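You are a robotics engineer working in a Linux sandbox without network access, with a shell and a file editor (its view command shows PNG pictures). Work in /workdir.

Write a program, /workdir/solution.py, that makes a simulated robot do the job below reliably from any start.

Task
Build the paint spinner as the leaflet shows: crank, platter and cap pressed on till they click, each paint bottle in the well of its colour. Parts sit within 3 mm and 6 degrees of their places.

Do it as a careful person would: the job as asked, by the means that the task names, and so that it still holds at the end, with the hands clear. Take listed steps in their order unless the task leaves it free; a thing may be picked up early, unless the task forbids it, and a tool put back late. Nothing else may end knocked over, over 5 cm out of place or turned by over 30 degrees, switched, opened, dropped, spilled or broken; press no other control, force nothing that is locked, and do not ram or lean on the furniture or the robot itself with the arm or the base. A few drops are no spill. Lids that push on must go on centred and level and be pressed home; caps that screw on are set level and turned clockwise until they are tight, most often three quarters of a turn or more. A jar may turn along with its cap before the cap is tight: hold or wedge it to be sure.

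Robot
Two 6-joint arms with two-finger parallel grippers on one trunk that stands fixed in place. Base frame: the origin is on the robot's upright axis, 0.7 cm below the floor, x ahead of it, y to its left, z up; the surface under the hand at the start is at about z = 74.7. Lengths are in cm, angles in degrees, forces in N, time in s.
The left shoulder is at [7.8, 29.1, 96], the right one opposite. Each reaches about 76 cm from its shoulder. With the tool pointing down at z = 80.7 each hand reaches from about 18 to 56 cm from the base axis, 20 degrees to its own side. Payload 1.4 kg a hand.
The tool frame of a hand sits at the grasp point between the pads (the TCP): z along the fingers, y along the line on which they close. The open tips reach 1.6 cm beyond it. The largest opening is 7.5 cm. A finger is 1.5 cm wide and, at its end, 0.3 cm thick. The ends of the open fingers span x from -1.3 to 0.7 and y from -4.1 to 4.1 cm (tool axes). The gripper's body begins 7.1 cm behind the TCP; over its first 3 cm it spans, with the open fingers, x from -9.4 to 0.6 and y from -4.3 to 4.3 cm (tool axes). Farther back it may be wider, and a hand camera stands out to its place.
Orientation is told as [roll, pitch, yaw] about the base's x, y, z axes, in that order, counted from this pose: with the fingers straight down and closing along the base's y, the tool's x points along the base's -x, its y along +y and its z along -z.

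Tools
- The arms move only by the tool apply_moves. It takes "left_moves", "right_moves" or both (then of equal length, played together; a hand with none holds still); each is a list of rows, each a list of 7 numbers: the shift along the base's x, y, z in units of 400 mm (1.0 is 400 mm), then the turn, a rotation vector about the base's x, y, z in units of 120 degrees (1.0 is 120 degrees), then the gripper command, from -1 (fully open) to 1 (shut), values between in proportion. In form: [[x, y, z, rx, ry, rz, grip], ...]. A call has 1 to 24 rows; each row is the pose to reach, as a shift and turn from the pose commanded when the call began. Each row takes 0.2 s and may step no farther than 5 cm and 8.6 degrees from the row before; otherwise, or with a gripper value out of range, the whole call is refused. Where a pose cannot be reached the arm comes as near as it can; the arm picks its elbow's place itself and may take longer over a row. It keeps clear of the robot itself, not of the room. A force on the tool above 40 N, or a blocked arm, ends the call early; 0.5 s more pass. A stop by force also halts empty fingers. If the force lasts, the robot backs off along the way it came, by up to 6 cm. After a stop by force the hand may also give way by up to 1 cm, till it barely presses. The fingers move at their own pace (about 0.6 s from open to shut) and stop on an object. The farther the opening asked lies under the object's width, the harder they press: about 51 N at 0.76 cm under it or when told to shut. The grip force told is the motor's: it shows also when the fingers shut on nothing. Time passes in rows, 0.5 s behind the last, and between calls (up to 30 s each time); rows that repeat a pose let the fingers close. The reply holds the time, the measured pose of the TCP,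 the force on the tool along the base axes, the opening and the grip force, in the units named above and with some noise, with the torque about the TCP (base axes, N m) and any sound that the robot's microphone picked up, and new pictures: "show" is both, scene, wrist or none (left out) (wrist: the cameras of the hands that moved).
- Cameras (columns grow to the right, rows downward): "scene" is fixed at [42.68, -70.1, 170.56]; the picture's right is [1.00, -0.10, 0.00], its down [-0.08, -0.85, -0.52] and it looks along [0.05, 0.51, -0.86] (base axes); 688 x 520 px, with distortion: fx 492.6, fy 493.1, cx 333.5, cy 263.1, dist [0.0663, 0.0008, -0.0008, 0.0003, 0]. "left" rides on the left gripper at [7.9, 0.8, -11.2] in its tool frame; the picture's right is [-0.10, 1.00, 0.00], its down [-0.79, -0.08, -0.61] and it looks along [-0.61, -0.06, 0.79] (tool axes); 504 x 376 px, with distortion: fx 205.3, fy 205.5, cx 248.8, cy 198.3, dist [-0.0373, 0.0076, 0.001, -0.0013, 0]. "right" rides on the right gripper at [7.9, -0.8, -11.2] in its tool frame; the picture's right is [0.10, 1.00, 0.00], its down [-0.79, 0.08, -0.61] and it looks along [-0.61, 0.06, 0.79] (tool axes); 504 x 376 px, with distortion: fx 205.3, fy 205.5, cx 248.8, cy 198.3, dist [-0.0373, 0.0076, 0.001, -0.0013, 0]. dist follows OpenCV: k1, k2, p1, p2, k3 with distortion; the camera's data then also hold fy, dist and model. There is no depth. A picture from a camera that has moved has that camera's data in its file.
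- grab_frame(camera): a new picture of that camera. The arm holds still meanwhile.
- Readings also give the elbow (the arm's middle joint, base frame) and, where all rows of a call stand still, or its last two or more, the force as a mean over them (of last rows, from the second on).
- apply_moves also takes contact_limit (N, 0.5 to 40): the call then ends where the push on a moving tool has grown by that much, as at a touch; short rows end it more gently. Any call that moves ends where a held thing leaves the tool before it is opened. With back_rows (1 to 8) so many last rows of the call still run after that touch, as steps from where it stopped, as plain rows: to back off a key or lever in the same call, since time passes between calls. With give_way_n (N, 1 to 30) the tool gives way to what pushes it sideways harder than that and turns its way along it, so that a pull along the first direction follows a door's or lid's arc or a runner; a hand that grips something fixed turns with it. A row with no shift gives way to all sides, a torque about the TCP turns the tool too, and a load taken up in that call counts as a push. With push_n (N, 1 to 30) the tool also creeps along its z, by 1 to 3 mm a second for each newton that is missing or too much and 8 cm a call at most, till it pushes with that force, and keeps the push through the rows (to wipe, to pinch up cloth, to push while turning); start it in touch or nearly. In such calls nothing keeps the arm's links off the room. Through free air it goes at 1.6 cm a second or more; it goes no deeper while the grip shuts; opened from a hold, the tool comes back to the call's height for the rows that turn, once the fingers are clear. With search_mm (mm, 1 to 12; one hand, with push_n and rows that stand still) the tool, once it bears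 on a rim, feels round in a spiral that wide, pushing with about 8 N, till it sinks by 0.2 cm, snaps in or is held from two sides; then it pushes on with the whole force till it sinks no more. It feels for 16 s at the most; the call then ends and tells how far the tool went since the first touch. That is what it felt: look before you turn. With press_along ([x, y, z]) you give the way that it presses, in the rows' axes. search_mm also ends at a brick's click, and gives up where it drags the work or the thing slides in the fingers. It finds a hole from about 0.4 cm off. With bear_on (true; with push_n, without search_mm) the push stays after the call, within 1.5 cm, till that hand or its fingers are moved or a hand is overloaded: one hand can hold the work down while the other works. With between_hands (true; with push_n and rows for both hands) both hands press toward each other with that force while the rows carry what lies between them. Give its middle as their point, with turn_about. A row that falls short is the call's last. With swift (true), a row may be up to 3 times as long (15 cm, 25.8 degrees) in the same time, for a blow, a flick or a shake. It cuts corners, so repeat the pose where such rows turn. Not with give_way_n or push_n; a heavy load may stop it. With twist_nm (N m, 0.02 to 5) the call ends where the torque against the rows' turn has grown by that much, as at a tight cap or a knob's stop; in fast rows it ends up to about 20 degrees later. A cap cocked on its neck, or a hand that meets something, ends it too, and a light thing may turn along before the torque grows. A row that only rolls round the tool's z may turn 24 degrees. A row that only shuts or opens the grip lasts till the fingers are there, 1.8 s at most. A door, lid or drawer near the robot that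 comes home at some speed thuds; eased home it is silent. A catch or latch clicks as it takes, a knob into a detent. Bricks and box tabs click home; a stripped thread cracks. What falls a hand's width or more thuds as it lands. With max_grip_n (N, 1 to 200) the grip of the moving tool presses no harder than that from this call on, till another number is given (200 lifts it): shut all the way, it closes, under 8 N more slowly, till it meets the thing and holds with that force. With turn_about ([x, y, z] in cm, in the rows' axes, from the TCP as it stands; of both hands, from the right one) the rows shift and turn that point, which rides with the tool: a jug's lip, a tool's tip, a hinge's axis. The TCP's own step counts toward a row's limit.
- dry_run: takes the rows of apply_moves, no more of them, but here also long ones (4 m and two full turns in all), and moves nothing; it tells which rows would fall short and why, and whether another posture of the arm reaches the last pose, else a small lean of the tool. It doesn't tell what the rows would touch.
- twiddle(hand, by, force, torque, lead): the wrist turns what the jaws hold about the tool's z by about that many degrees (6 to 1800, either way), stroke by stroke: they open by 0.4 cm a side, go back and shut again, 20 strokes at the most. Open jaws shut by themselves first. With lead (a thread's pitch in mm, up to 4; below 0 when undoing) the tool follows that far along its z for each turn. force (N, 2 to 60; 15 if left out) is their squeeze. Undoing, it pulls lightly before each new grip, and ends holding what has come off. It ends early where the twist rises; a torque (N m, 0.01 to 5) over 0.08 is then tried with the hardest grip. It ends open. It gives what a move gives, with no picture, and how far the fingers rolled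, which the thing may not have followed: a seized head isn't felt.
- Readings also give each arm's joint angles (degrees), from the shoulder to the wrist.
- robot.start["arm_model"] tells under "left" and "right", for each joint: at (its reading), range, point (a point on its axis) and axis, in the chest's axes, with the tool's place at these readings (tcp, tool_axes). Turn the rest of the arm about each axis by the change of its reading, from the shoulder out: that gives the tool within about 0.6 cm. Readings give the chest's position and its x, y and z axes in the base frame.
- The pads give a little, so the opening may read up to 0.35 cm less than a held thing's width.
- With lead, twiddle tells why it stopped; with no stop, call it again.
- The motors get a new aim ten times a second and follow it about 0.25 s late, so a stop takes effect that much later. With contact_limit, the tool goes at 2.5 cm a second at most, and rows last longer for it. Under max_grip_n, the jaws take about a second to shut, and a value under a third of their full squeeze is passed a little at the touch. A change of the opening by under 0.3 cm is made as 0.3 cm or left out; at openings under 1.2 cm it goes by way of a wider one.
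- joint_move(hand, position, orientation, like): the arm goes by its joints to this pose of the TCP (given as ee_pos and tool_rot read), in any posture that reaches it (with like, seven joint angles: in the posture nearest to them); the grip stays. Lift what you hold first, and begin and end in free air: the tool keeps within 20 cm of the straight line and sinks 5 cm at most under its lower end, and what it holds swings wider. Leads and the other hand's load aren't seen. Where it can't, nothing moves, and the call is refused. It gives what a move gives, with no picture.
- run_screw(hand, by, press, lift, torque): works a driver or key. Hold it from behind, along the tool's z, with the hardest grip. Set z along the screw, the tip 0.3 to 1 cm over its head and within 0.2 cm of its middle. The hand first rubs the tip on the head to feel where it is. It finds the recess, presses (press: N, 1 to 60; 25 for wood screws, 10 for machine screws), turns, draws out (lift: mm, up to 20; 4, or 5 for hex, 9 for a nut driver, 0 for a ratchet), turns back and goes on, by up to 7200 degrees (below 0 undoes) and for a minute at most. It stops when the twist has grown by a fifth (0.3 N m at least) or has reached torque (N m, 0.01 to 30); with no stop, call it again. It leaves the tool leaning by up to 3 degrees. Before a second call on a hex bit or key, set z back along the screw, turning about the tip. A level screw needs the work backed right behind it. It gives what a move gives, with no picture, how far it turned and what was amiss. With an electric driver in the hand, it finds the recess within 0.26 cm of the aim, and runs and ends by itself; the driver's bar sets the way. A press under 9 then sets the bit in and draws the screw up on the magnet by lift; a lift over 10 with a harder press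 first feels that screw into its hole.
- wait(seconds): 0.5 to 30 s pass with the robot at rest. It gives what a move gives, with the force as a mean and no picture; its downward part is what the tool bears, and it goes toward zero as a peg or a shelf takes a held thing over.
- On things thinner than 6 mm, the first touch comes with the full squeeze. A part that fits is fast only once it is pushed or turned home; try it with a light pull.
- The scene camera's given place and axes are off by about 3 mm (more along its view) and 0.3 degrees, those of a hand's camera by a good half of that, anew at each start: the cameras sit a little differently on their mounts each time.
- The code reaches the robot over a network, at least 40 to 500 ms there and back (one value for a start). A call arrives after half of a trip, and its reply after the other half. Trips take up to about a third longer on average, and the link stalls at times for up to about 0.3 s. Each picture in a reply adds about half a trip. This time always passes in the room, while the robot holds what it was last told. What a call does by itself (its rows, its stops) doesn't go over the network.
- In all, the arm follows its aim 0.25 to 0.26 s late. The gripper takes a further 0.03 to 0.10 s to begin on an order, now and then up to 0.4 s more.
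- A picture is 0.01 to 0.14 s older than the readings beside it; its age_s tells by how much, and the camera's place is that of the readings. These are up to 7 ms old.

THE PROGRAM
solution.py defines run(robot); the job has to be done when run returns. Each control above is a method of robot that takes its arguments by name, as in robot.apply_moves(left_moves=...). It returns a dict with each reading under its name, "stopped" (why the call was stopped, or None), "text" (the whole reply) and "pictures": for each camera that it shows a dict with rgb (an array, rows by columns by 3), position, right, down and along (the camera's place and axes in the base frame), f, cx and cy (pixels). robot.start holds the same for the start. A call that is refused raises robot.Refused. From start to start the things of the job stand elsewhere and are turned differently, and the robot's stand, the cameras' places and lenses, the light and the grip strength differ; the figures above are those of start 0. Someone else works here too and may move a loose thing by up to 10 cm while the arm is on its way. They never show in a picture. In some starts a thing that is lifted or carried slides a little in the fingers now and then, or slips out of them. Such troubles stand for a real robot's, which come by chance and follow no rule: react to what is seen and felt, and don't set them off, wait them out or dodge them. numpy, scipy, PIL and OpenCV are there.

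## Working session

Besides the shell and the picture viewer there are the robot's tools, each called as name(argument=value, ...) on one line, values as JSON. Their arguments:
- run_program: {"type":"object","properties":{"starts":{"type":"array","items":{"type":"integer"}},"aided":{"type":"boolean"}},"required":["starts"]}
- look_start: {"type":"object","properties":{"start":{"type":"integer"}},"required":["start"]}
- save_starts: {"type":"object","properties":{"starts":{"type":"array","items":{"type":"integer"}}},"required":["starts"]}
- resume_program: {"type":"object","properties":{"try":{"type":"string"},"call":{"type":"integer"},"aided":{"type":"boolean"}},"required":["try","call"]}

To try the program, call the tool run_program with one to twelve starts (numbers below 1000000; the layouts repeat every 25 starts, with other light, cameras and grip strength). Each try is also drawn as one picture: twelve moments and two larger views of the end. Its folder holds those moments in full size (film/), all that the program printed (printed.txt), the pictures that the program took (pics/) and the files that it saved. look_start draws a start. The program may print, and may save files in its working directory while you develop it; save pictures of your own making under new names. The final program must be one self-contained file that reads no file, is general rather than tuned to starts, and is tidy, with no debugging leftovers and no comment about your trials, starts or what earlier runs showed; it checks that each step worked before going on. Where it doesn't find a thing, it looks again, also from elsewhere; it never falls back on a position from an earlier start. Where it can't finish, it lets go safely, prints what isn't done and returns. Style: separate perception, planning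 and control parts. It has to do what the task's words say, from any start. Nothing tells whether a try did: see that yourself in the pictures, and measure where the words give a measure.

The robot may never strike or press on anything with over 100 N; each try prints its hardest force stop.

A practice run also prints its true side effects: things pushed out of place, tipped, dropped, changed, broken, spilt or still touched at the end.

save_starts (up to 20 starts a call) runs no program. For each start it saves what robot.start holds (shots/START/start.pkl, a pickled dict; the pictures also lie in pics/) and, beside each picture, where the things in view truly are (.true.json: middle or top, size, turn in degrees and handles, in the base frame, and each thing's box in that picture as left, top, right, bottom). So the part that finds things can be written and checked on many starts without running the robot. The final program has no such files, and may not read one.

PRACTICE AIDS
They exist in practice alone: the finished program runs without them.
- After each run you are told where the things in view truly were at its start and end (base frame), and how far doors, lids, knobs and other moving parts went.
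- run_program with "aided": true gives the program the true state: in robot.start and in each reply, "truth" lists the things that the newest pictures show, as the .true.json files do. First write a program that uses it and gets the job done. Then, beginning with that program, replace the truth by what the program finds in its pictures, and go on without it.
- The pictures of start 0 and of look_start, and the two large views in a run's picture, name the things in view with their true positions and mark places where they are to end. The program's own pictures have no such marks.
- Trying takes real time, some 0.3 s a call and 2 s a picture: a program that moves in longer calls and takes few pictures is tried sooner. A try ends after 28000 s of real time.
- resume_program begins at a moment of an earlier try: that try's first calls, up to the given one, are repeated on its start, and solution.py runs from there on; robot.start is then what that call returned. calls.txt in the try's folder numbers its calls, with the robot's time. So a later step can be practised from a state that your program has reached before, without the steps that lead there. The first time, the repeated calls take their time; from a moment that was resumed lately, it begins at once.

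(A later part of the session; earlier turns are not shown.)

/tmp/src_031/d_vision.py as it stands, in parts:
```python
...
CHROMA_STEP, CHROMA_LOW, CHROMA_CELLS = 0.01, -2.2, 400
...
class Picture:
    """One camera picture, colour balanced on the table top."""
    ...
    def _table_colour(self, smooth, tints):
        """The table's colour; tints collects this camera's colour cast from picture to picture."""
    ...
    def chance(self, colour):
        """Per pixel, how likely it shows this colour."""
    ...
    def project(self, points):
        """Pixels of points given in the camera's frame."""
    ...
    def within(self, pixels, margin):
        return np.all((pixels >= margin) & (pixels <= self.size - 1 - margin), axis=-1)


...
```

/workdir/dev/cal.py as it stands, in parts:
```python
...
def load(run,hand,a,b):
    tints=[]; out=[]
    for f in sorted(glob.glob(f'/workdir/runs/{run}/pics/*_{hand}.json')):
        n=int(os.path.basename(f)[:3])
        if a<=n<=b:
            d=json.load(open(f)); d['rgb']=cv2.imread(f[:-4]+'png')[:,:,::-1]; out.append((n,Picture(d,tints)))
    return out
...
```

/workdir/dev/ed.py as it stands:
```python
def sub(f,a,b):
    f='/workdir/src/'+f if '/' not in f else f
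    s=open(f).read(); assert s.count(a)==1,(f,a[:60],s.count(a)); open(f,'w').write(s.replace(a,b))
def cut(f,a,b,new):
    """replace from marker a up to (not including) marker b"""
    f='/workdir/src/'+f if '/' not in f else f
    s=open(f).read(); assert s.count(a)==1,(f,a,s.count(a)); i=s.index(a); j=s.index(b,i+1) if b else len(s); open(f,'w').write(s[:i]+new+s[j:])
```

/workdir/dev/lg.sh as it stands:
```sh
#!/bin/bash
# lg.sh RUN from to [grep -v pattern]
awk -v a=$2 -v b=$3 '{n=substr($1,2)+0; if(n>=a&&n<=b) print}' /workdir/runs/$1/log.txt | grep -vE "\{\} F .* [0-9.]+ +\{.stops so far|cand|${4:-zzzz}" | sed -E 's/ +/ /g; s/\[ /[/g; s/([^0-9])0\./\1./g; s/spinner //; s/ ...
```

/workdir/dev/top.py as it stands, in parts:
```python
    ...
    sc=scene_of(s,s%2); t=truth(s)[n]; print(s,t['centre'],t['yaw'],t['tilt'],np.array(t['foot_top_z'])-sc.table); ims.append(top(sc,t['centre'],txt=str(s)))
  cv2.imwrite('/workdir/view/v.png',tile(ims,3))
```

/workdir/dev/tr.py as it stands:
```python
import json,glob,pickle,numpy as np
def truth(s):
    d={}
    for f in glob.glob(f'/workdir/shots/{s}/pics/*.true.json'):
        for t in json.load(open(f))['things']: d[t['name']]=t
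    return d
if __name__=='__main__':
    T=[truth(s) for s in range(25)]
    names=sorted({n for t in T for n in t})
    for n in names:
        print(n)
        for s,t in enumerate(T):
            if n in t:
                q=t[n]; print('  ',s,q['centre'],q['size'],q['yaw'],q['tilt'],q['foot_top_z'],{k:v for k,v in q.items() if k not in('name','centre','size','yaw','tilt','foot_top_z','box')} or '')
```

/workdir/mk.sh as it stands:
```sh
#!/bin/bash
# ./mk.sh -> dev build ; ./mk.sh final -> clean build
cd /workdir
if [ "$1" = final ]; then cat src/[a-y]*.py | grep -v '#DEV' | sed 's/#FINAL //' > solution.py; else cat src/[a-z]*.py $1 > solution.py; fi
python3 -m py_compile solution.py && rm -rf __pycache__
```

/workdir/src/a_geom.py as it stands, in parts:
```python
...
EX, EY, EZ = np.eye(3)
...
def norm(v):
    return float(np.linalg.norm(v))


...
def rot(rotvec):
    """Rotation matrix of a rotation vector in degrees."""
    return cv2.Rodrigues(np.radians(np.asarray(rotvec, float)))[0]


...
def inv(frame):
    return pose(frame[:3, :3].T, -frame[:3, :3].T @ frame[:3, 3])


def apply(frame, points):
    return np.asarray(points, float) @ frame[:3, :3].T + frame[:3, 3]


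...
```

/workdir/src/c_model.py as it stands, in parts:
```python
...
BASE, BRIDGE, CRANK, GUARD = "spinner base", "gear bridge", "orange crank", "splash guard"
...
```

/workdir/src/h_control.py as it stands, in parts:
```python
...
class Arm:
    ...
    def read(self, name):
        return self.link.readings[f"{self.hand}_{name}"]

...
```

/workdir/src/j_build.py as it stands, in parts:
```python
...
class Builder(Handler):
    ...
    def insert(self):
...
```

```bash
cd /workdir && cat src/d_vision.py; cat dev/cpl.py; cut -c1-160 src/b0_colour.py | head -14; ls runs/043_start64/pics | head -8
```

```text
# =====================================================================
# Perception: pictures, colours and outline fitting
# =====================================================================

CHROMA_STEP, CHROMA_LOW, CHROMA_CELLS = 0.01, -2.2, 400


def chroma_table():
    """Chance of every hue family over a grid of (log red/green, log blue/green)."""
    axis = CHROMA_LOW + CHROMA_STEP * np.arange(CHROMA_CELLS)
    grid = np.stack(np.meshgrid(axis, axis, indexing="ij"), -1).reshape(-1, 2)
    weights = {}
    for name, (a, b, width) in HUES.items():
        along = np.subtract(b, a)
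        share = np.clip((grid - a) @ along / (along @ along), 0, 1)
        off = np.linalg.norm(grid - a - share[:, None] * along, axis=1) / width
        weights[name] = (1 + off ** 2 / 4) ** -3.5
    total = sum(weights.values())
    return {name: (weight / total).astype(np.float32) for name, weight in weights.items()}


CHROMA = chroma_table()


def sample(image, pixels):
    return cv2.remap(image, pixels.astype(np.float32), None, cv2.INTER_LINEAR, borderMode=cv2.BORDER_REPLICATE)


class Picture:
    """One camera picture, colour balanced on the table top."""

    def __init__(self, data, tints):
        self.rgb = np.asarray(data["rgb"], np.float32)
        self.data = data  #DEV
        self.size = vec(self.rgb.shape[1], self.rgb.shape[0])
        self.focal = vec(data["f"], data.get("fy", data["f"]))
        self.centre = vec(data["cx"], data["cy"])
        self.lens = np.asarray(data.get("dist", np.zeros(5)), float)
        axes = Rotation.from_matrix(np.array([data["right"], data["down"], data["along"]]).T).as_matrix()
        self.told = pose(axes, data["position"])
        self.camera = self.told
        self.hand = []
        smooth = cv2.GaussianBlur(self.rgb, (0, 0), 0.6)
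        level = np.log(smooth / self._table_colour(smooth, tints) + 0.06)
        cells = np.clip(((level[..., ::2] - level[..., 1:2]) - CHROMA_LOW) / CHROMA_STEP + 0.5, 0, CHROMA_CELLS - 1)
        self._cells = cells.astype(np.int32) @ np.int32([CHROMA_CELLS, 1])
        self.brightness = level[..., 1]
        self._chances = {}

    def _table_colour(self, smooth, tints):
        """The table's colour; tints collects this camera's colour cast from picture to picture."""
        rows, columns = np.mgrid[2:smooth.shape[0]:5, 2:smooth.shape[1]:5].reshape(2, -1)
        rays = self.rays(np.stack([columns, rows], 1)) @ self.told[:3, :3].T
        eye = self.told[:3, 3]
        spots = eye + rays * ((ROUGH_TABLE_Z - eye[2]) / np.minimum(rays[:, 2], -1e-3))[:, None]
        pixels = smooth[rows, columns][(abs(spots[:, 0] - 60) < 40) & (abs(spots[:, 1]) < 80)] + 1
        tint = np.log(pixels[:, ::2] / pixels[:, 1:2])
        greenish = (tint.mean(1) < -0.04) & (tint.mean(1) > -0.25) & (tint[:, 0] < 0.06) & (pixels[:, 1] > 60)
        guess = np.median(tints if tints else tint[greenish] if greenish.any() else [(-0.05, -0.15)], axis=0)
        for _ in range(4):
            close = (np.linalg.norm(tint - guess, axis=1) < 0.04) & (pixels[:, 1] > 60)
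            if close.sum() < 60:
                break
            guess = np.median(tint[close], axis=0)
        if close.sum() > 400 and len(tints) < 9:
            tints.append(guess)
        guess = np.median(tints, axis=0) if tints else guess
        level = np.median(pixels[close, 1]) if close.sum() >= 30 else np.percentile(smooth[..., 1], 75)
        return (level * np.exp([guess[0], 0, guess[1]])).astype(np.float32)

    def chance(self, colour):
        """Per pixel, how likely it shows this colour."""
        if colour not in self._chances:
            found = CHROMA[HUE_OF.get(colour, colour)][self._cells]
            if colour == "white":
                found = found * np.clip((self.brightness + 0.95) / 0.45, 0, 1)
            elif colour == "black":
                found = found + CHROMA["table"][self._cells] * np.clip((-0.9 - self.brightness) / 0.4, 0, 1)
                found = found * np.clip((0.05 - self.brightness) / 0.5, 0, 1)
            self._chances[colour] = found.astype(np.float32)
        return self._chances[colour]

    def depth_of(self, colour):
        """Like chance, but black goes on growing with darkness, so that it stands out against shaded white."""
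        if colour != "black":
            return self.chance(colour)
        return self.chance(colour) * np.clip(0.55 - self.brightness, 1, 2.2)

    def project(self, points):
        """Pixels of points given in the camera's frame."""
        x, y = np.moveaxis(np.clip(points[..., :2] / np.maximum(points[..., 2:], 1e-3), -2, 2), -1, 0)
        k1, k2, p1, p2, k3 = self.lens
        r2 = x * x + y * y
        gain = 1 + r2 * (k1 + r2 * (k2 + r2 * k3))
        bent = np.stack([x * gain + 2 * p1 * x * y + p2 * (r2 + 2 * x * x),
                         y * gain + 2 * p2 * x * y + p1 * (r2 + 2 * y * y)], -1)
        return bent * self.focal + self.centre

    def rays(self, pixels):
        flat = ((np.asarray(pixels, float) - self.centre) / self.focal).reshape(-1, 1, 2)
        flat = cv2.undistortPoints(flat, np.eye(3), self.lens)[:, 0]
        return unit(np.column_stack([flat, np.ones(len(flat))]))

    def within(self, pixels, margin):
        return np.all((pixels >= margin) & (pixels <= self.size - 1 - margin), axis=-1)


class View:
    """A picture, its camera's pose in some frame, and the other things that it shows."""

    def __init__(self, picture, camera, others=()):
        self.picture, self.camera, self.into = picture, camera, inv(camera)
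        self.others = [Posed(shape, self.into @ place) for shape, place in others]

    def outline(self, shape, place, spacing=2.5):
        """Visible outline samples: points in the shape's frame, outward pixel normals, colours."""
        picture, body = self.picture, Posed(shape, self.into @ place)
        edges = body.outline_edges()
        edges = edges[(body.points[edges, 2] > 0.5).any(1)]
        ends = body.points[edges]
        lengths = np.linalg.norm(unit(ends[:, 1]) - unit(ends[:, 0]), axis=1) * picture.focal[0]
        marks = np.concatenate([[0], np.cumsum(lengths)])
        spacing = min(spacing, max(marks[-1] / 150, 0.7))
        along = np.arange(spacing / 2, marks[-1], spacing)
        which = np.searchsorted(marks, along, side="right") - 1
        share = (along - marks[which]) / lengths[which]
        far = np.linalg.norm(ends[which], axis=2)
        share = (share * far[:, 0] / (share * far[:, 0] + (1 - share) * far[:, 1]))[:, None]
        points = ends[which, 0] * (1 - share) + ends[which, 1] * share
        pixels = picture.project(points)
        ahead = unit(picture.project(points + 0.01 * unit(ends[which, 1] - ends[which, 0])) - pixels)
        normals = np.stack([-ahead[:, 1], ahead[:, 0]], 1)
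        keep = np.flatnonzero(picture.within(pixels, 4) & (points[:, 2] > 1))
        if not len(keep):
            return np.zeros((0, 3)), np.zeros((0, 2)), np.zeros(0, int)
        points, pixels, normals = points[keep], pixels[keep], normals[keep]
        colours = shape.colours[edges[which[keep], 0]]
        outward = picture.rays(pixels + normals) - picture.rays(pixels)
        rays = np.concatenate([unit(unit(points) + outward * step) for step in (0.05, 2.2, -1.8)])
        nearness, hue, owner = (a.reshape(3, -1) for a in cast_all([body] + self.others, rays))
        hidden = nearness * (np.linalg.norm(points, axis=1) - vec(0.06, 1.0, 1.0)[:, None]) > 1
        good = ~hidden[0] & (hue[0] != colours) & (hue[1] != colours) & (hue[2] == colours) & (owner[2] == 0)
        good &= ~(hidden[1] & (owner[1] > 0))
        self.trace = edges[which[keep]][good], share[keep][good]  #DEV
        return apply(inv(self.into @ place), points[good]), normals[good], colours[good]

    def find_edges(self, pixels, normals, colours, reach):
        """Per sample, the offset along its normal at which its colour ends, and how clearly."""
        steps = np.arange(-2 * reach - 8, 2 * reach + 9) * 0.5
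        line = pixels[:, None] + steps[None, :, None] * normals[:, None]
        aside = normals[:, None, ::-1] * (0.7, -0.7)
        inside = np.zeros(line.shape[:2], np.float32)
        for colour in np.unique(colours):
            rows, chance = colours == colour, self.picture.depth_of(COLOURS[colour])
            inside[rows] = (sample(chance, line[rows] + aside[rows]) + sample(chance, line[rows] - aside[rows])) / 2
        rgb = (sample(self.picture.rgb, line + aside) + sample(self.picture.rgb, line - aside)) / 2
        kernel = np.float32([[0.5, 1, 1, 1, 0.8, 0.4, 0, -0.4, -0.8, -1, -1, -1, -0.5]]) / 4.7
        drop = cv2.filter2D(inside, -1, kernel, borderType=cv2.BORDER_REPLICATE)
        best = np.argmax(np.where(abs(steps) <= reach, drop * (1 - 0.35 * (steps / reach) ** 2), -1), axis=1)
        rows = np.arange(len(best))
        slope = cv2.filter2D(rgb, -1, np.float32([[1, 2, 0, -2, -1]]) / 4, borderType=cv2.BORDER_REPLICATE)
        change = rgb[rows, best - 4] - rgb[rows, best + 4]
        change = unit(change - GREY_DISCOUNT * change.mean(1, keepdims=True))
        strength = np.einsum("nsc,nc->ns", slope, change)
        near = abs(np.arange(len(steps)) - best[:, None])
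        peak = np.argmax(np.where(near <= 4, strength * (1 - 0.02 * near ** 2), -1e3), axis=1)
        a, b, c = (strength[rows, peak + k] for k in (-1, 0, 1))
        offset = steps[peak] + np.clip(0.25 * (a - c) / np.minimum(a - 2 * b + c, -1e-3), -0.5, 0.5)
        clarity = np.clip((drop[rows, best] - 0.2) / 0.3, 0, 1) * np.clip(b / 3, 0, 1)
        return offset, clarity * self.picture.within(pixels + offset[:, None] * normals, 2)

    def polygons(self, shape, place):
        """Colour and pixel hull of each solid, in the order in which to paint them."""
        points = apply(self.into @ place, shape.points)
        rank = apply(place, shape.points)[:, 2] - 0.05 * np.linalg.norm(points, axis=1)
        pixels = self.picture.project(points).astype(np.float32)
        return [(COLOURS[shape.colours[a]], cv2.convexHull(pixels[a:b])[:, 0])
                for a, b in sorted(shape.spans, key=lambda span: rank[span[0]:span[1]].mean())
                if points[a:b, 2].min() > 1]

    def fill(self, shape, place):
        """How well the inside of a shape has its colours, and the share of it that is in sight."""
        body = Posed(shape, self.into @ place)
        pixels = self.picture.project(body.points)
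        low, high = pixels.min(0), pixels.max(0)
        if body.points[:, 2].min() < 1 or not self.picture.within(pixels, 0).any():
            return 0.0, 0.0
        pixels = low + (np.mgrid[0:20, 0:20].reshape(2, -1).T + 0.5) / 20 * (high - low)
        rays = self.picture.rays(pixels)
        nearness, colours = body.cast(rays)
        seen = (nearness > cast_all(self.others, rays)[0] * 0.98) & self.picture.within(pixels, 0)
        spots = np.rint(pixels[seen]).astype(int)
        chances = [self.picture.chance(COLOURS[colour])[y, x] for colour, (x, y) in zip(colours[seen], spots)]
        return (float(np.mean(chances)), seen.sum() / (nearness > 0).sum()) if chances else (0.0, 0.0)


class Fit:
    """A fitted pose, its covariance, and the share of the outline that the picture confirms."""

    def __init__(self, place, covariance, support, count):
        self.place, self.covariance, self.support, self.count = place, covariance, support, count

    def good(self, support=0.6, count=25):
        return self.support >= support and self.count >= count


def nudge(step):
    return pose(rot(step[3:6]), step[:3])


def fit_outline(views, shape, expected, pivot, sigmas, reaches=(10, 5, 3, 2), start=None):
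    """Moves a shape till its outline lies on the pictures' edges.

    It may stray from the expected pose by sigmas: three shifts and three turns in the pivot's frame.
    """
    stiffness = 1 / np.append(sigmas, EDGE_BIAS) ** 2
    local = inv(pivot) @ expected
    begin = np.eye(4) if start is None else inv(pivot) @ start @ inv(local)
    state = np.concatenate([begin[:3, 3], rotvec_of(begin), [0]])
    normal, support, count = np.diag(stiffness), 0.0, 0
    for reach in reaches:
        place, matches = pivot @ nudge(state) @ local, []
        for view in views:
            points, normals, colours = view.outline(shape, place)
            if len(points):
                pixels = view.picture.project(apply(view.into @ place, points))
                offset, clarity = view.find_edges(pixels, normals, colours, reach)
                matches.append((view, apply(local, points), normals, pixels + offset[:, None] * normals, clarity))
        count = sum(len(match[1]) for match in matches)
        if count < 6:
            return Fit(place, np.linalg.inv(normal)[:6, :6], 0.0, count)
        noise = 0.3 ** 2 * max(1.0, count / 40)
        for scale in np.geomspace(reach * 0.6, max(reach * 0.15, 0.4), 4):
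            normal, pull, confirmed = np.diag(stiffness), -stiffness * state, 0
            for view, points, normals, targets, clarity in matches:
                frame, arms = view.into @ pivot, points @ rot(state[3:6]).T
                seen = apply(frame, arms + state[:3])
                miss = np.einsum("ij,ij->i", targets - view.picture.project(seen), normals) - state[6]
                slope = normals * view.picture.focal / seen[:, 2:]
                slope = np.column_stack([slope, -(slope * seen[:, :2]).sum(1) / seen[:, 2]]) @ frame[:3, :3]
                jacobian = np.column_stack([slope, np.radians(np.cross(arms, slope)), np.ones(len(miss))])
                weight = clarity / (1 + (miss / scale) ** 2 / 2) ** 2 / noise
                normal = normal + jacobian.T @ (jacobian * weight[:, None])
                pull = pull + jacobian.T @ (weight * miss)
                confirmed += np.sum((clarity > 0.3) & (abs(miss) < 1.0))
            state = state + np.linalg.solve(normal, pull)
            support = confirmed / count
    return Fit(pivot @ nudge(state) @ local, np.linalg.inv(normal)[:6, :6], float(support), count)

import os; os.environ['OPENBLAS_NUM_THREADS']='1'
import sys; sys.path.insert(0,'/workdir/dev')
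exec(open('/workdir/solution.py').read())
DEV.quiet=True
def load_cp(run,call):
    table,loose,mounted,area,tints,A,_,_=pickle.load(open(f'/workdir/runs/{run}/cp{call}.pkl','rb'))
    sc=Scene(); sc.table,sc.loose,sc.mounted=table,loose,mounted
    M=[]
    for h,x in zip(HANDS,A):
        m=ArmModel(h,x[1]); m.errors=x[0]; M.append(m)
    return sc,M,area

# =====================================================================
# Colours
# =====================================================================

# Hue families as strokes (from, to, width) in (log red/green, log blue/green), table top = (0, 0).
HUES = {
    "table": ((-0.02, 0.01), (0.015, -0.04), 0.03),
    "grey": ((0.085, 0.09), (0.125, 0.01), 0.03),
    "wood": ((0.26, -0.14), (0.39, -0.42), 0.045),
    "red": ((0.65, 0.05), (1.5, -0.15), 0.09),
    "orange": ((0.6, -0.28), (0.85, -0.9), 0.055),
    "yellow": ((0.25, -0.6), (0.33, -2.2), 0.06),
    "green": ((-0.22, -0.18), (-0.9, -0.7), 0.06),
385_left.json
385_left.png
386_left.json
386_left.png
387_right.json
387_right.png
391_right.json
391_right.png
```

```bash
cd /workdir && for r in 055_start141 055_start241; do grep -E "bridge" runs/$r/log.txt | sed -E 's/ +/ /g' | cut -c1-150 | head -14; echo; done; grep -E "stopped|force" runs/044_start103/calls.txt | head -3; awk '{ if (match($0,/F \[[^]]*\]/)) { s=substr($0,RSTART+3,RLENGTH-4); gsub(/,/,"",s); split(s,a," "); if (a[1]^2+a[2]^2+a[3]^2>900) print } }' runs/044_start103/log.txt | cut -c1-220
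```

```text
[64 107s] cmp gear bridge MISSING
[145 242s] ===== gear bridge
[185 313s] TROUBLE the gear bridge is not in sight
[225 384s] TROUBLE the gear bridge is not in sight
[265 455s] TROUBLE the gear bridge is not in sight
[305 526s] TROUBLE the gear bridge is not in sight
[331 571s] cand gear bridge 2 [ 20.72 -39.45 75.35] 0.62 26 0.73 0.37
[331 571s] bridge way 0.57 0.46 at [ 20.72 -39.46 76.25] tilt 1.0
[331 571s] plan gear bridge right 9.77 slant 7.63 [-13. 19. 145. 24. 2. 57.] [-1. 0. 0.28] 6.76 None
[335 582s] fit#52 lost gear bridge 0.42 210 at [ 20.69 -39.75 77.99] tilt 0.9
[335 582s] fit#53 lost gear bridge 0.43 214 at [ 20.69 -39.75 78.06] tilt 1.0
[337 586s] fit#54 lost gear bridge 0.18 128 at [ 21.71 -39.84 76.59] tilt 0.9
[337 586s] fit#55 lost gear bridge 0.17 109 at [ 22.19 -40.86 74.91] tilt 1.0
[339 590s] fit#56 lost gear bridge 0.16 141 at [ 21.65 -39.88 76.45] tilt 0.9

[64 107s] cmp gear bridge MISSING
[145 241s] ===== gear bridge
[185 311s] TROUBLE the gear bridge is not in sight
[225 381s] TROUBLE the gear bridge is not in sight
[265 451s] TROUBLE the gear bridge is not in sight
[305 521s] TROUBLE the gear bridge is not in sight
[345 591s] TROUBLE the gear bridge is not in sight
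[385 661s] TROUBLE the gear bridge is not in sight
[425 731s] TROUBLE the gear bridge is not in sight
[465 801s] TROUBLE the gear bridge is not in sight
[505 871s] TROUBLE the gear bridge is not in sight
```

```bash
cd /workdir && ls runs/041_start64/pics | grep png | tr '\n' ' '; echo; ls runs/055_start241/pics | grep png| tr '\n' ' '; echo; tail -n 10 src/b0_colour.py; grep -n "lost round card" runs/041_start64/log.txt | tail -4 | cut -c1-100; grep -n -iE "too|above|over 40|stop" runs/044_start103/calls.txt | head -5 | cut -c1-250; grep -E "  \. " runs/044_start103/log.txt | grep -vE "push_n|max_grip" | sed -E 's/ +/ /g' | cut -c1-220 | head
```

```text
000_left.png 000_right.png 000_scene.png 001_left.png 002_right.png 006_left.png 008_left.png 011_left.png 013_left.png 016_left.png 018_left.png 021_left.png 023_left.png 026_left.png 028_left.png 031_left.png 035_right.png 037_right.png 040_right.png 042_right.png 045_right.png 047_right.png 050_right.png 052_right.png 055_right.png 057_right.png 060_right.png 062_right.png 065_right.png 067_right.png 071_left.png 074_left.png 076_left.png 079_left.png 083_right.png 092_right.png 096_right.png 098_right.png 1001_left.png 1003_left.png 1007_right.png 1011_left.png 1015_right.png 1019_left.png 1023_right.png 1027_left.png 1031_right.png 1035_left.png 1040_right.png 1044_left.png 1048_right.png 1052_left.png 1056_right.png 1060_left.png 1064_right.png 1068_left.png 1072_right.png 1076_left.png 107_right.png 110_right.png 118_right.png 121_right.png 129_right.png 132_right.png 141_right.png 146_right.png 149_right.png 158_right.png 161_right.png 163_right.png 168_right.png 172_right.png 175_right.png 187_right.png 190_right.png 192_right.png 199_right.png 203_right.png 206_right.png 208_right.png 220_right.png 223_right.png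 227_right.png 234_right.png 239_right.png 243_right.png 257_right.png 271_right.png 281_right.png 283_right.png 285_right.png 290_right.png 294_right.png 298_right.png 312_right.png 319_right.png 328_right.png 331_left.png 338_left.png 341_left.png 343_left.png 352_left.png 355_left.png 358_left.png 368_left.png 370_left.png 371_left.png 377_left.png 384_left.png 388_right.png 393_left.png 397_right.png 401_left.png 406_right.png 410_left.png 414_right.png 419_left.png 423_right.png 427_left.png 432_right.png 436_left.png 440_right.png 445_left.png 449_right.png 453_left.png 458_right.png 462_left.png 464_left.png 468_right.png 473_left.png 477_right.png 481_left.png 485_right.png 490_left.png 494_right.png 498_left.png 502_right.png 507_left.png 511_right.png 515_left.png 519_right.png 524_left.png 528_right.png 532_left.png 536_right.png 541_left.png 543_left.png 547_right.png 551_left.png 555_right.png 560_left.png 564_right.png 568_left.png 572_right.png 576_left.png 581_right.png 585_left.png 589_right.png 593_left.png 597_right.png 602_left.png 606_right.png 610_left.png 614_right.png 618_left.png 620_left.png 625_right.png 629_left.png 633_right.png 637_left.png 641_right.png 645_left.png 650_right.png 654_left.png 658_right.png 662_left.png 666_right.png 671_left.png 675_right.png 679_left.png 683_right.png 687_left.png 691_right.png 696_left.png 698_left.png 702_right.png 706_left.png 710_right.png 714_left.png 718_right.png 722_left.png 727_right.png 731_left.png 735_right.png 739_left.png 743_right.png 747_left.png 752_right.png 756_left.png 760_right.png 764_left.png 768_right.png 772_left.png 774_left.png 778_right.png 783_left.png 787_right.png 791_left.png 795_right.png 799_left.png 803_right.png 807_left.png 811_right.png 816_left.png 820_right.png 824_left.png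 828_right.png 832_left.png 836_right.png 840_left.png 844_right.png 849_left.png 851_left.png 855_right.png 859_left.png 863_right.png 867_left.png 871_right.png 875_left.png 879_right.png 884_left.png 888_right.png 892_left.png 896_right.png 900_left.png 904_right.png 908_left.png 912_right.png 917_left.png 921_right.png 925_left.png 927_left.png 931_right.png 935_left.png 939_right.png 943_left.png 947_right.png 951_left.png 956_right.png 960_left.png 964_right.png 968_left.png 972_right.png 976_left.png 980_right.png 984_left.png 988_right.png 992_left.png 997_right.png 
000_left.png 000_right.png 000_scene.png 001_left.png 002_right.png 006_left.png 008_left.png 011_left.png 013_left.png 015_left.png 018_left.png 020_left.png 023_left.png 025_left.png 029_right.png 032_right.png 034_right.png 037_right.png 039_right.png 042_right.png 044_right.png 047_right.png 049_right.png 052_right.png 054_right.png 057_right.png 061_right.png 063_right.png 066_right.png 068_right.png 071_right.png 073_right.png 077_left.png 080_left.png 084_right.png 092_right.png 096_right.png 098_right.png 105_right.png 108_right.png 112_right.png 120_right.png 123_right.png 125_right.png 134_right.png 137_right.png 141_right.png 153_right.png 156_right.png 158_right.png 170_right.png 174_right.png 177_left.png 179_left.png 181_scene.png 184_right.png 186_right.png 189_right.png 191_right.png 193_right.png 195_right.png 196_scene.png 199_left.png 201_left.png 202_scene.png 205_right.png 207_right.png 210_right.png 212_right.png 214_right.png 216_right.png 217_scene.png 220_left.png 222_left.png 223_scene.png 226_right.png 228_right.png 230_right.png 233_right.png 235_right.png 237_right.png 238_scene.png 241_left.png 243_left.png 244_scene.png 247_right.png 249_right.png 251_right.png 254_right.png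 256_right.png 258_right.png 259_scene.png 262_left.png 264_left.png 265_scene.png 268_right.png 270_right.png 272_right.png 274_right.png 277_right.png 279_right.png 280_scene.png 283_left.png 285_left.png 286_scene.png 289_right.png 291_right.png 293_right.png 295_right.png 297_right.png 300_right.png 301_scene.png 304_left.png 306_left.png 307_scene.png 310_right.png 312_right.png 314_right.png 316_right.png 318_right.png 321_right.png 322_scene.png 325_left.png 327_left.png 328_scene.png 331_right.png 333_right.png 335_right.png 337_right.png 339_right.png 341_right.png 342_scene.png 345_left.png 347_left.png 348_scene.png 351_right.png 353_right.png 355_right.png 357_right.png 359_right.png 361_right.png 362_scene.png 365_left.png 367_left.png 368_scene.png 371_right.png 373_right.png 375_right.png 377_right.png 379_right.png 381_right.png 382_scene.png 385_left.png 387_left.png 388_scene.png 391_right.png 393_right.png 395_right.png 397_right.png 399_right.png 401_right.png 402_scene.png 405_left.png 407_left.png 408_scene.png 411_right.png 413_right.png 415_right.png 417_right.png 419_right.png 421_right.png 422_scene.png 425_left.png 427_left.png 428_scene.png 431_right.png 433_right.png 435_right.png 437_right.png 439_right.png 441_right.png 442_scene.png 445_left.png 447_left.png 448_scene.png 451_right.png 453_right.png 455_right.png 457_right.png 459_right.png 461_right.png 462_scene.png 465_left.png 467_left.png 468_scene.png 471_right.png 473_right.png 475_right.png 477_right.png 479_right.png 481_right.png 482_scene.png 485_left.png 487_left.png 488_scene.png 491_right.png 493_right.png 495_right.png 497_right.png 499_right.png 501_right.png 502_scene.png 505_left.png 507_left.png 508_scene.png 511_right.png 513_right.png 515_right.png 517_right.png 519_right.png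 521_right.png 522_scene.png 525_left.png 527_left.png 528_scene.png 531_right.png 533_right.png 535_right.png 537_right.png 539_right.png 541_right.png 542_scene.png 
    "blue": ((-0.12, 0.42), (-1.1, 0.95), 0.09),
    "purple": ((0.24, 0.32), (0.55, 0.9), 0.06),
}
HUE_OF = {"white": "grey", "black": "grey", "steel": "grey", "brass": "yellow"}
COLOURS = ("table", "wood", "red", "orange", "yellow", "green", "blue", "purple", "white", "black", "steel", "brass")
COLOUR_INDEX = {name: k for k, name in enumerate(COLOURS)}
ROUGH_TABLE_Z = 74.7
GREY_DISCOUNT = 0.6
EDGE_BIAS = 0.1

635:[976 2343s] fit#317 lost round card 0.00 137 at [38.56 27.93 76.38] tilt 1.0
638:[984 2366s] fit#319 lost round card 0.00 134 at [38.6  27.91 76.4 ] tilt 1.0
641:[992 2389s] fit#321 lost round card 0.00 138 at [38.56 27.88 76.37] tilt 0.9
644:[1000 2412s] fit#323 lost round card 0.00 134 at [38.58 27.91 76.44] tilt 1.0
[318 632s] . l 24 [ 7.91 -2.69 0.2 ] {} F [-2.6, 3.0, 12.8] gap 0.04 51.90 row 12 (left hand): the force on the tool passed its limit at 45 N (the readings are from 
```

```bash
cd /workdir && cat >> dev/cpl.py <<'EOF'
import json
def load_pic(run,name,tints=None):
    d=json.load(open(f'/workdir/runs/{run}/pics/{name}.json')); d['rgb']=cv2.imread(f'/workdir/runs/{run}/pics/{name}.png')[:,:,::-1]
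    if tints is None:
        import glob; tints=pickle.load(open(sorted(glob.glob(f'/workdir/runs/{run}/cp*.pkl'))[0],'rb'))[4][name.split('_')[1]]
    return Picture(d,list(tints))
EOF
cat > /tmp/c.py <<'EOF'
exec(open('/workdir/dev/cpl.py').read())
out=[]
for n in ('343_left','388_right','397_right','468_right'):
    P=load_pic('041_start64',n); row=[P.rgb[:,:,::-1]]+[np.repeat(P.chance(c)[...,None]*255,3,2) for c in ('white','table')]
    out.append(np.hstack(row))
    if 'right' in n:
        m=(P.rgb.min(2)>110); ys,xs=np.mgrid[120:160:10,280:320:10].reshape(2,-1)
        for x,y in list(zip(xs,ys))[::3]: print(n,x,y,P.rgb[y,x],np.array(divmod(P._cells[y,x],CHROMA_CELLS))*CHROMA_STEP+CHROMA_LOW,P.brightness[y,x].round(2))
cv2.imwrite('/workdir/view/v.png',cv2.resize(np.vstack(out),None,fx=.7,fy=.7))
EOF
python3 /tmp/c.py | head -12; dev/lg.sh 044_start103 305 330 zzzz 200
```

```text
388_right 280 120 [192. 196. 177.] [-0.02  0.01] 0.22
388_right 310 120 [185. 191. 169.] [-0.03 -0.01] 0.19
388_right 300 130 [190. 195. 175.] [-0.02  0.  ] 0.21
388_right 290 140 [135. 116.  82.] [ 0.13 -0.2 ] -0.25
388_right 280 150 [192. 195. 176.] [-0.01  0.01] 0.22
388_right 310 150 [192. 198. 178.] [-0.03  0.01] 0.23
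397_right 280 120 [191. 196. 177.] [-0.02  0.01] 0.22
397_right 310 120 [187. 194. 174.] [-0.03  0.  ] 0.2
397_right 300 130 [195. 199. 180.] [-0.02  0.01] 0.22
397_right 290 140 [96. 77. 44.] [ 0.2  -0.36] -0.63
397_right 280 150 [190. 195. 176.] [-0.02  0.01] 0.21
397_right 310 150 [197. 200. 182.] [-0.02  0.01] 0.23
[305] fit#123 base base .94 314 at [45.09 8.77 77.81] tilt .2
[305] platter fill .99 .99
[305] ===== round card
[305] plan round card left 22.05 slant 73.90 [-46. 55. 123. 65. 45. -106.] [4.2 . .07] 5.45 None
[309] fit#124 track round card .99 132 at [29.5 32.48 78. ] tilt 1.3
[309] fit#125 track bowl board .86 124 at [34.55 40.14 76.6 ] tilt 1.4
[309] plan round card left 15.51 slant 72.77 [-46. 53. 124. 65. 46. -108.] [4.2 . .07] 5.45 None
[314] . l 3 [. . .] {'max_grip_n': 200} F [.6, -.1, .3] gap .04 52.10 
[318] . l 24 [7.91 -2.69 .2 ] {} F [-2.6, 3.0, 12.8] gap .04 51.90 row 12 (left hand): the force on the tool passed its limit at 45 N (the readings are from 
[320] fit#126 base base .95 73 at [45.2 8.73 77.81] tilt .5
[322] fit#127 base base .95 76 at [45.15 8.63 77.75] tilt .4
[323] hover [-.02 -.02 1.33] 16.94
[324] . l 4 [. . .] {'push_n': 2} F [.2, .1, 2.4] gap .04 51.70 
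[325] . l 4 [. . .] {'push_n': 2} F [-1.2, .2, 2.9] gap .04 51.90 
[326] fit#128 base base .94 83 at [45.09 8.64 77.69] tilt .5
[326] seen [-.04 .19 -.12] [ WARN:0@0.791] global loadsave.cpp:1063 imwrite_ Unsupported depth image for selected encoder is fallbacked to CV_8U.
```

View /workdir/view/v.png

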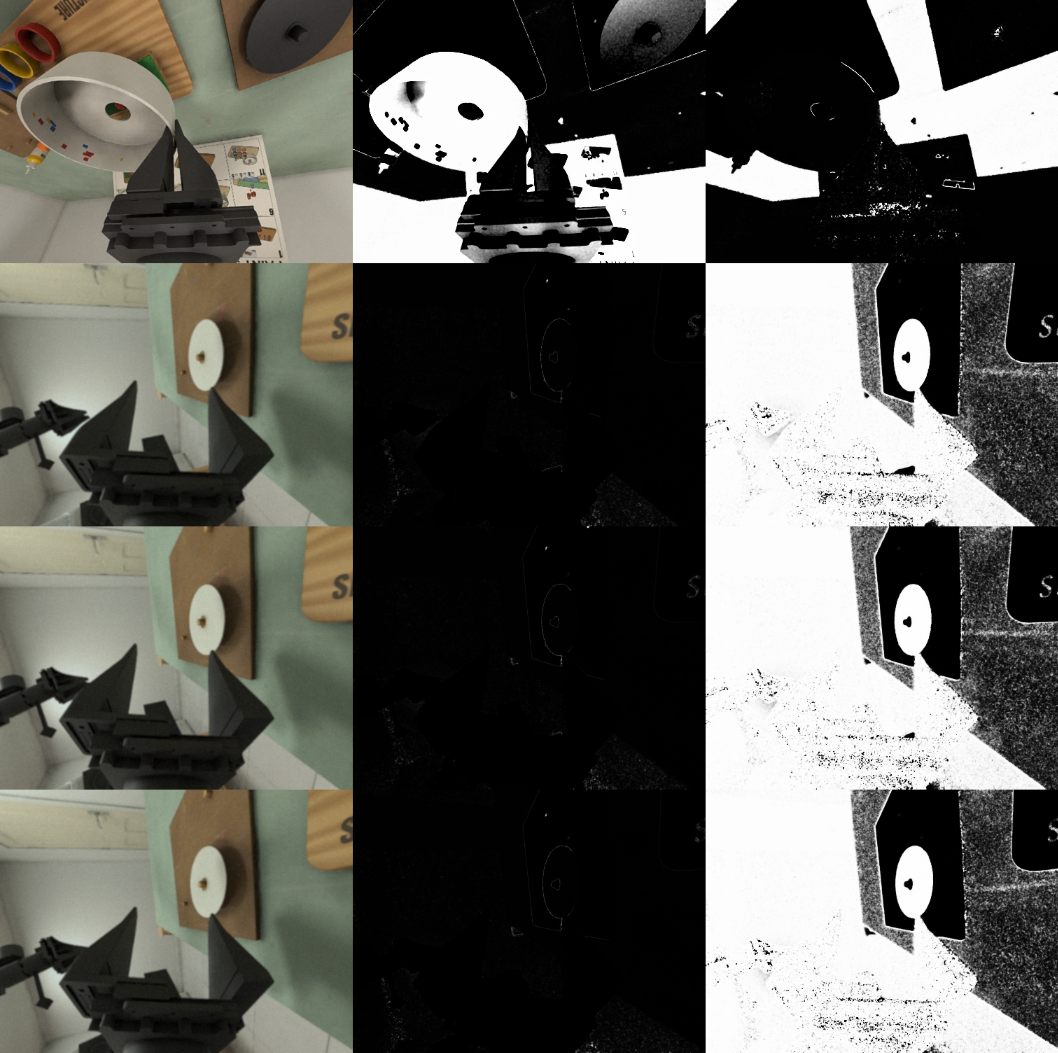

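```bash
cd /workdir && cat > dev/t_tint.py <<'EOF'
exec(open('/workdir/dev/cpl.py').read())
from tr import truth
rows=[]; G=[]
for s in sorted(int(s) for s in os.listdir('/workdir/shots')):
    d=pickle.load(open(f'/workdir/shots/{s}/start.pkl','rb')); T=truth(s); z=T[BASE]['foot_top_z'][0]
    C=np.array([t['centre'][:2] for t in T.values()]); R=np.array([np.hypot(*t['size'][:2])/2+3 for t in T.values()])
    F=rot(EZ*(-45 if T[BASE]['yaw']<-115 else 0))
    g=np.array([F@(x,y,z) for x in range(28,64,1) for y in range(-66,70,1)]); g=g[(np.linalg.norm(g[:,None,:2]-C,axis=2)>R).all(1)]
    for cam,data in d['pictures'].items():
        tints=[]; P=Picture(data,tints); sm=cv2.GaussianBlur(P.rgb,(0,0),.6)+1
        c=apply(inv(P.told),g); px=P.project(c); ok=P.within(px,2)&(c[:,2]>1)
        if cam!='scene': ok&=px[:,1]<170
        v=sm[px[ok,1].astype(int),px[ok,0].astype(int)]; v=v[v[:,1]>90]
        if len(v)<40: continue
        true=np.median(np.log(v[:,::2]/v[:,1:2]),axis=0); col=P._table_colour(sm-1,[]); est=np.log(col[::2]/col[1])
        rows.append((s,cam,*true,*(est-true),len(tints)))
        if cam!='scene': v=sm[290:340,170:330].reshape(-1,3); G.append(np.median(np.log(v[:,::2]/v[:,1:2]),axis=0)-true)
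A=np.array([r[2:] for r in rows]); print(len(A),'true tint',np.percentile(A[:,:2],[0,2,50,98,100],axis=0).T,'hand - table',np.percentile(G,[0,2,50,98,100],axis=0).T)
for r in rows:
    if np.hypot(*r[4:6])>.03: print(r[:2],np.round(r[2:],2))
EOF
python3 dev/t_tint.py
```

```text
649 true tint [[-0.19 -0.1  -0.03  0.06  0.13]
 [-0.25 -0.23 -0.16 -0.09 -0.03]] hand - table [[-0.01  0.01  0.11  0.13  0.14]
 [ 0.03  0.05  0.08  0.1   0.11]]
(2, 'scene') [ 0.06 -0.08 -0.08 -0.07  1.  ]
(9, 'left') [ 0.06 -0.07 -0.1  -0.03  1.  ]
(17, 'left') [ 0.05 -0.13 -0.1  -0.02  1.  ]
(20, 'left') [ 0.05 -0.14 -0.09 -0.02  1.  ]
(34, 'right') [ 0.08 -0.17 -0.09 -0.01  1.  ]
(34, 'left') [ 0.12 -0.17 -0.11 -0.02  1.  ]
(209, 'left') [ 0.11 -0.13 -0.11 -0.02  1.  ]
(218, 'scene') [ 0.01 -0.14 -0.04 -0.01  1.  ]
(220, 'left') [ 0.05 -0.13 -0.1  -0.02  1.  ]
(223, 'right') [ 0.11 -0.14 -0.1  -0.04  1.  ]
(225, 'left') [-0.03 -0.2   0.    0.03  1.  ]
(302, 'left') [ 0.1  -0.21 -0.09 -0.02  1.  ]
(317, 'left') [ 0.07 -0.18 -0.09 -0.01  1.  ]
(323, 'right') [-0.   -0.09 -0.1  -0.02  1.  ]
(345, 'left') [ 0.07 -0.16 -0.06 -0.02  1.  ]
(348, 'right') [ 0.13 -0.16 -0.11 -0.04  1.  ]
(367, 'left') [ 0.03 -0.11 -0.1  -0.02  1.  ]
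(373, 'right') [ 0.01 -0.11 -0.04 -0.01  1.  ]
(384, 'scene') [ 0.05 -0.16 -0.06 -0.04  1.  ]
(384, 'left') [ 0.06 -0.11 -0.11 -0.04  1.  ]
(386, 'left') [ 0.   -0.12 -0.06 -0.02  1.  ]
(398, 'right') [ 0.07 -0.14 -0.1  -0.02  1.  ]
(500004, 'right') [ 0.01 -0.16 -0.06 -0.    1.  ]
```

```bash
cd /workdir && cat > /tmp/e4.py <<'EOF'
import sys; sys.path.insert(0,'/workdir/dev')
from ed import *
sub('d_vision.py','''class Picture:''','''def table_tint(tints):
    """Of a picture's tints, the green table's: the commonest one that has the tint of the grey things beside it."""
    counts = cv2.GaussianBlur(np.histogram2d(*tints.T, 100, [(-0.5, 0.5)] * 2)[0], (0, 0), 1.5)
    pairs = counts[:-11, :-7] * counts[11:, 7:]
    return (np.array(np.unravel_index(pairs.argmax(), pairs.shape)) + 0.5) / 100 - 0.5


class Picture:''')
cut('d_vision.py','''        pixels = smooth[rows, columns][(abs''','''            if close.sum() < 60''','''        pixels = smooth[rows, columns] + 1
        tint = np.log(pixels[:, ::2] / pixels[:, 1:2])
        lit_table = (np.linalg.norm(spots[:, :2], axis=1) < 100) & (pixels[:, 1] > 60)
        guess = np.median(tints, axis=0) if len(tints) >= 9 else table_tint(tint)
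        for _ in range(4):
            close = (np.linalg.norm(tint - guess, axis=1) < 0.04) & lit_table
''')
EOF
python3 /tmp/e4.py && ./mk.sh && python3 dev/t_tint.py && python3 - <<'EOF'
exec(open('/workdir/dev/cpl.py').read())
import glob
bad=0;n=0
for run in sorted(glob.glob('/workdir/runs/0[3-5]*_start*')):
    for cam in ('left','right'):
        fs=sorted(glob.glob(f'{run}/pics/0[0-9][0-9]_{cam}.png'))[1:12]
        if len(fs)<9 or not glob.glob(f'{run}/cp*.pkl'): continue
        t=[]
        for f in fs: 
            d=json.load(open(f[:-3]+'json')); d['rgb']=cv2.imread(f)[:,:,::-1]; Picture(d,t)
        old=pickle.load(open(glob.glob(f'{run}/cp*.pkl')[0],'rb'))[4][cam]; n+=1
        dd=np.median(t,0)-np.median(old,0); sp=np.linalg.norm(t-np.median(t,0),axis=1).max()
        if norm(dd)>.008 or sp>.03: print(run[-12:],cam,np.median(t,0),dd,round(sp,3))
print(n)
EOF
```

```text
649 true tint [[-0.19 -0.1  -0.03  0.06  0.13]
 [-0.25 -0.23 -0.16 -0.09 -0.03]] hand - table [[-0.01  0.01  0.11  0.13  0.14]
 [ 0.03  0.05  0.08  0.1   0.11]]
(2, 'scene') [ 0.06 -0.08 -0.08 -0.07  1.  ]
(9, 'left') [ 0.06 -0.07 -0.1  -0.03  1.  ]
(17, 'left') [ 0.05 -0.13 -0.1  -0.01  1.  ]
(20, 'left') [ 0.05 -0.14 -0.09 -0.02  1.  ]
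(34, 'right') [ 0.08 -0.17 -0.09 -0.01  1.  ]
(34, 'left') [ 0.12 -0.17 -0.11 -0.02  1.  ]
(209, 'left') [ 0.11 -0.13 -0.11 -0.02  1.  ]
(218, 'scene') [ 0.01 -0.14 -0.04 -0.01  1.  ]
(220, 'left') [ 0.05 -0.13 -0.1  -0.02  1.  ]
(223, 'right') [ 0.11 -0.14 -0.1  -0.04  1.  ]
(225, 'left') [-0.03 -0.2   0.    0.03  1.  ]
(302, 'left') [ 0.1  -0.21 -0.09 -0.02  1.  ]
(317, 'left') [ 0.07 -0.18 -0.09 -0.01  1.  ]
(323, 'right') [-0.   -0.09 -0.1  -0.02  1.  ]
(345, 'left') [ 0.07 -0.16 -0.06 -0.02  1.  ]
(348, 'right') [ 0.13 -0.16 -0.11 -0.04  1.  ]
(367, 'left') [ 0.03 -0.11 -0.1  -0.02  1.  ]
(373, 'right') [ 0.01 -0.11 -0.04 -0.01  1.  ]
(384, 'scene') [ 0.05 -0.16 -0.06 -0.04  1.  ]
(384, 'left') [ 0.06 -0.11 -0.11 -0.04  1.  ]
(386, 'left') [ 0.   -0.12 -0.06 -0.02  1.  ]
(398, 'right') [ 0.07 -0.14 -0.1  -0.02  1.  ]
(423, 'right') [-0.05 -0.15 -0.01 -0.03  1.  ]
(500004, 'right') [ 0.01 -0.16 -0.06 -0.    1.  ]
/041_start64 right [-0.12 -0.17] [-0.11 -0.06] 0.013
78
```

```bash
cd /workdir && python3 - <<'EOF'
import cv2,numpy as np
ims=[cv2.imread(f'runs/055_start241/pics/{n}_right.png')[::-1,::-1] for n in (184,186,189,191,193,195)]
cv2.imwrite('view/v.png',np.vstack([np.hstack(ims[:3]),np.hstack(ims[3:])]))
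EOF
```

```text
(no output)
```

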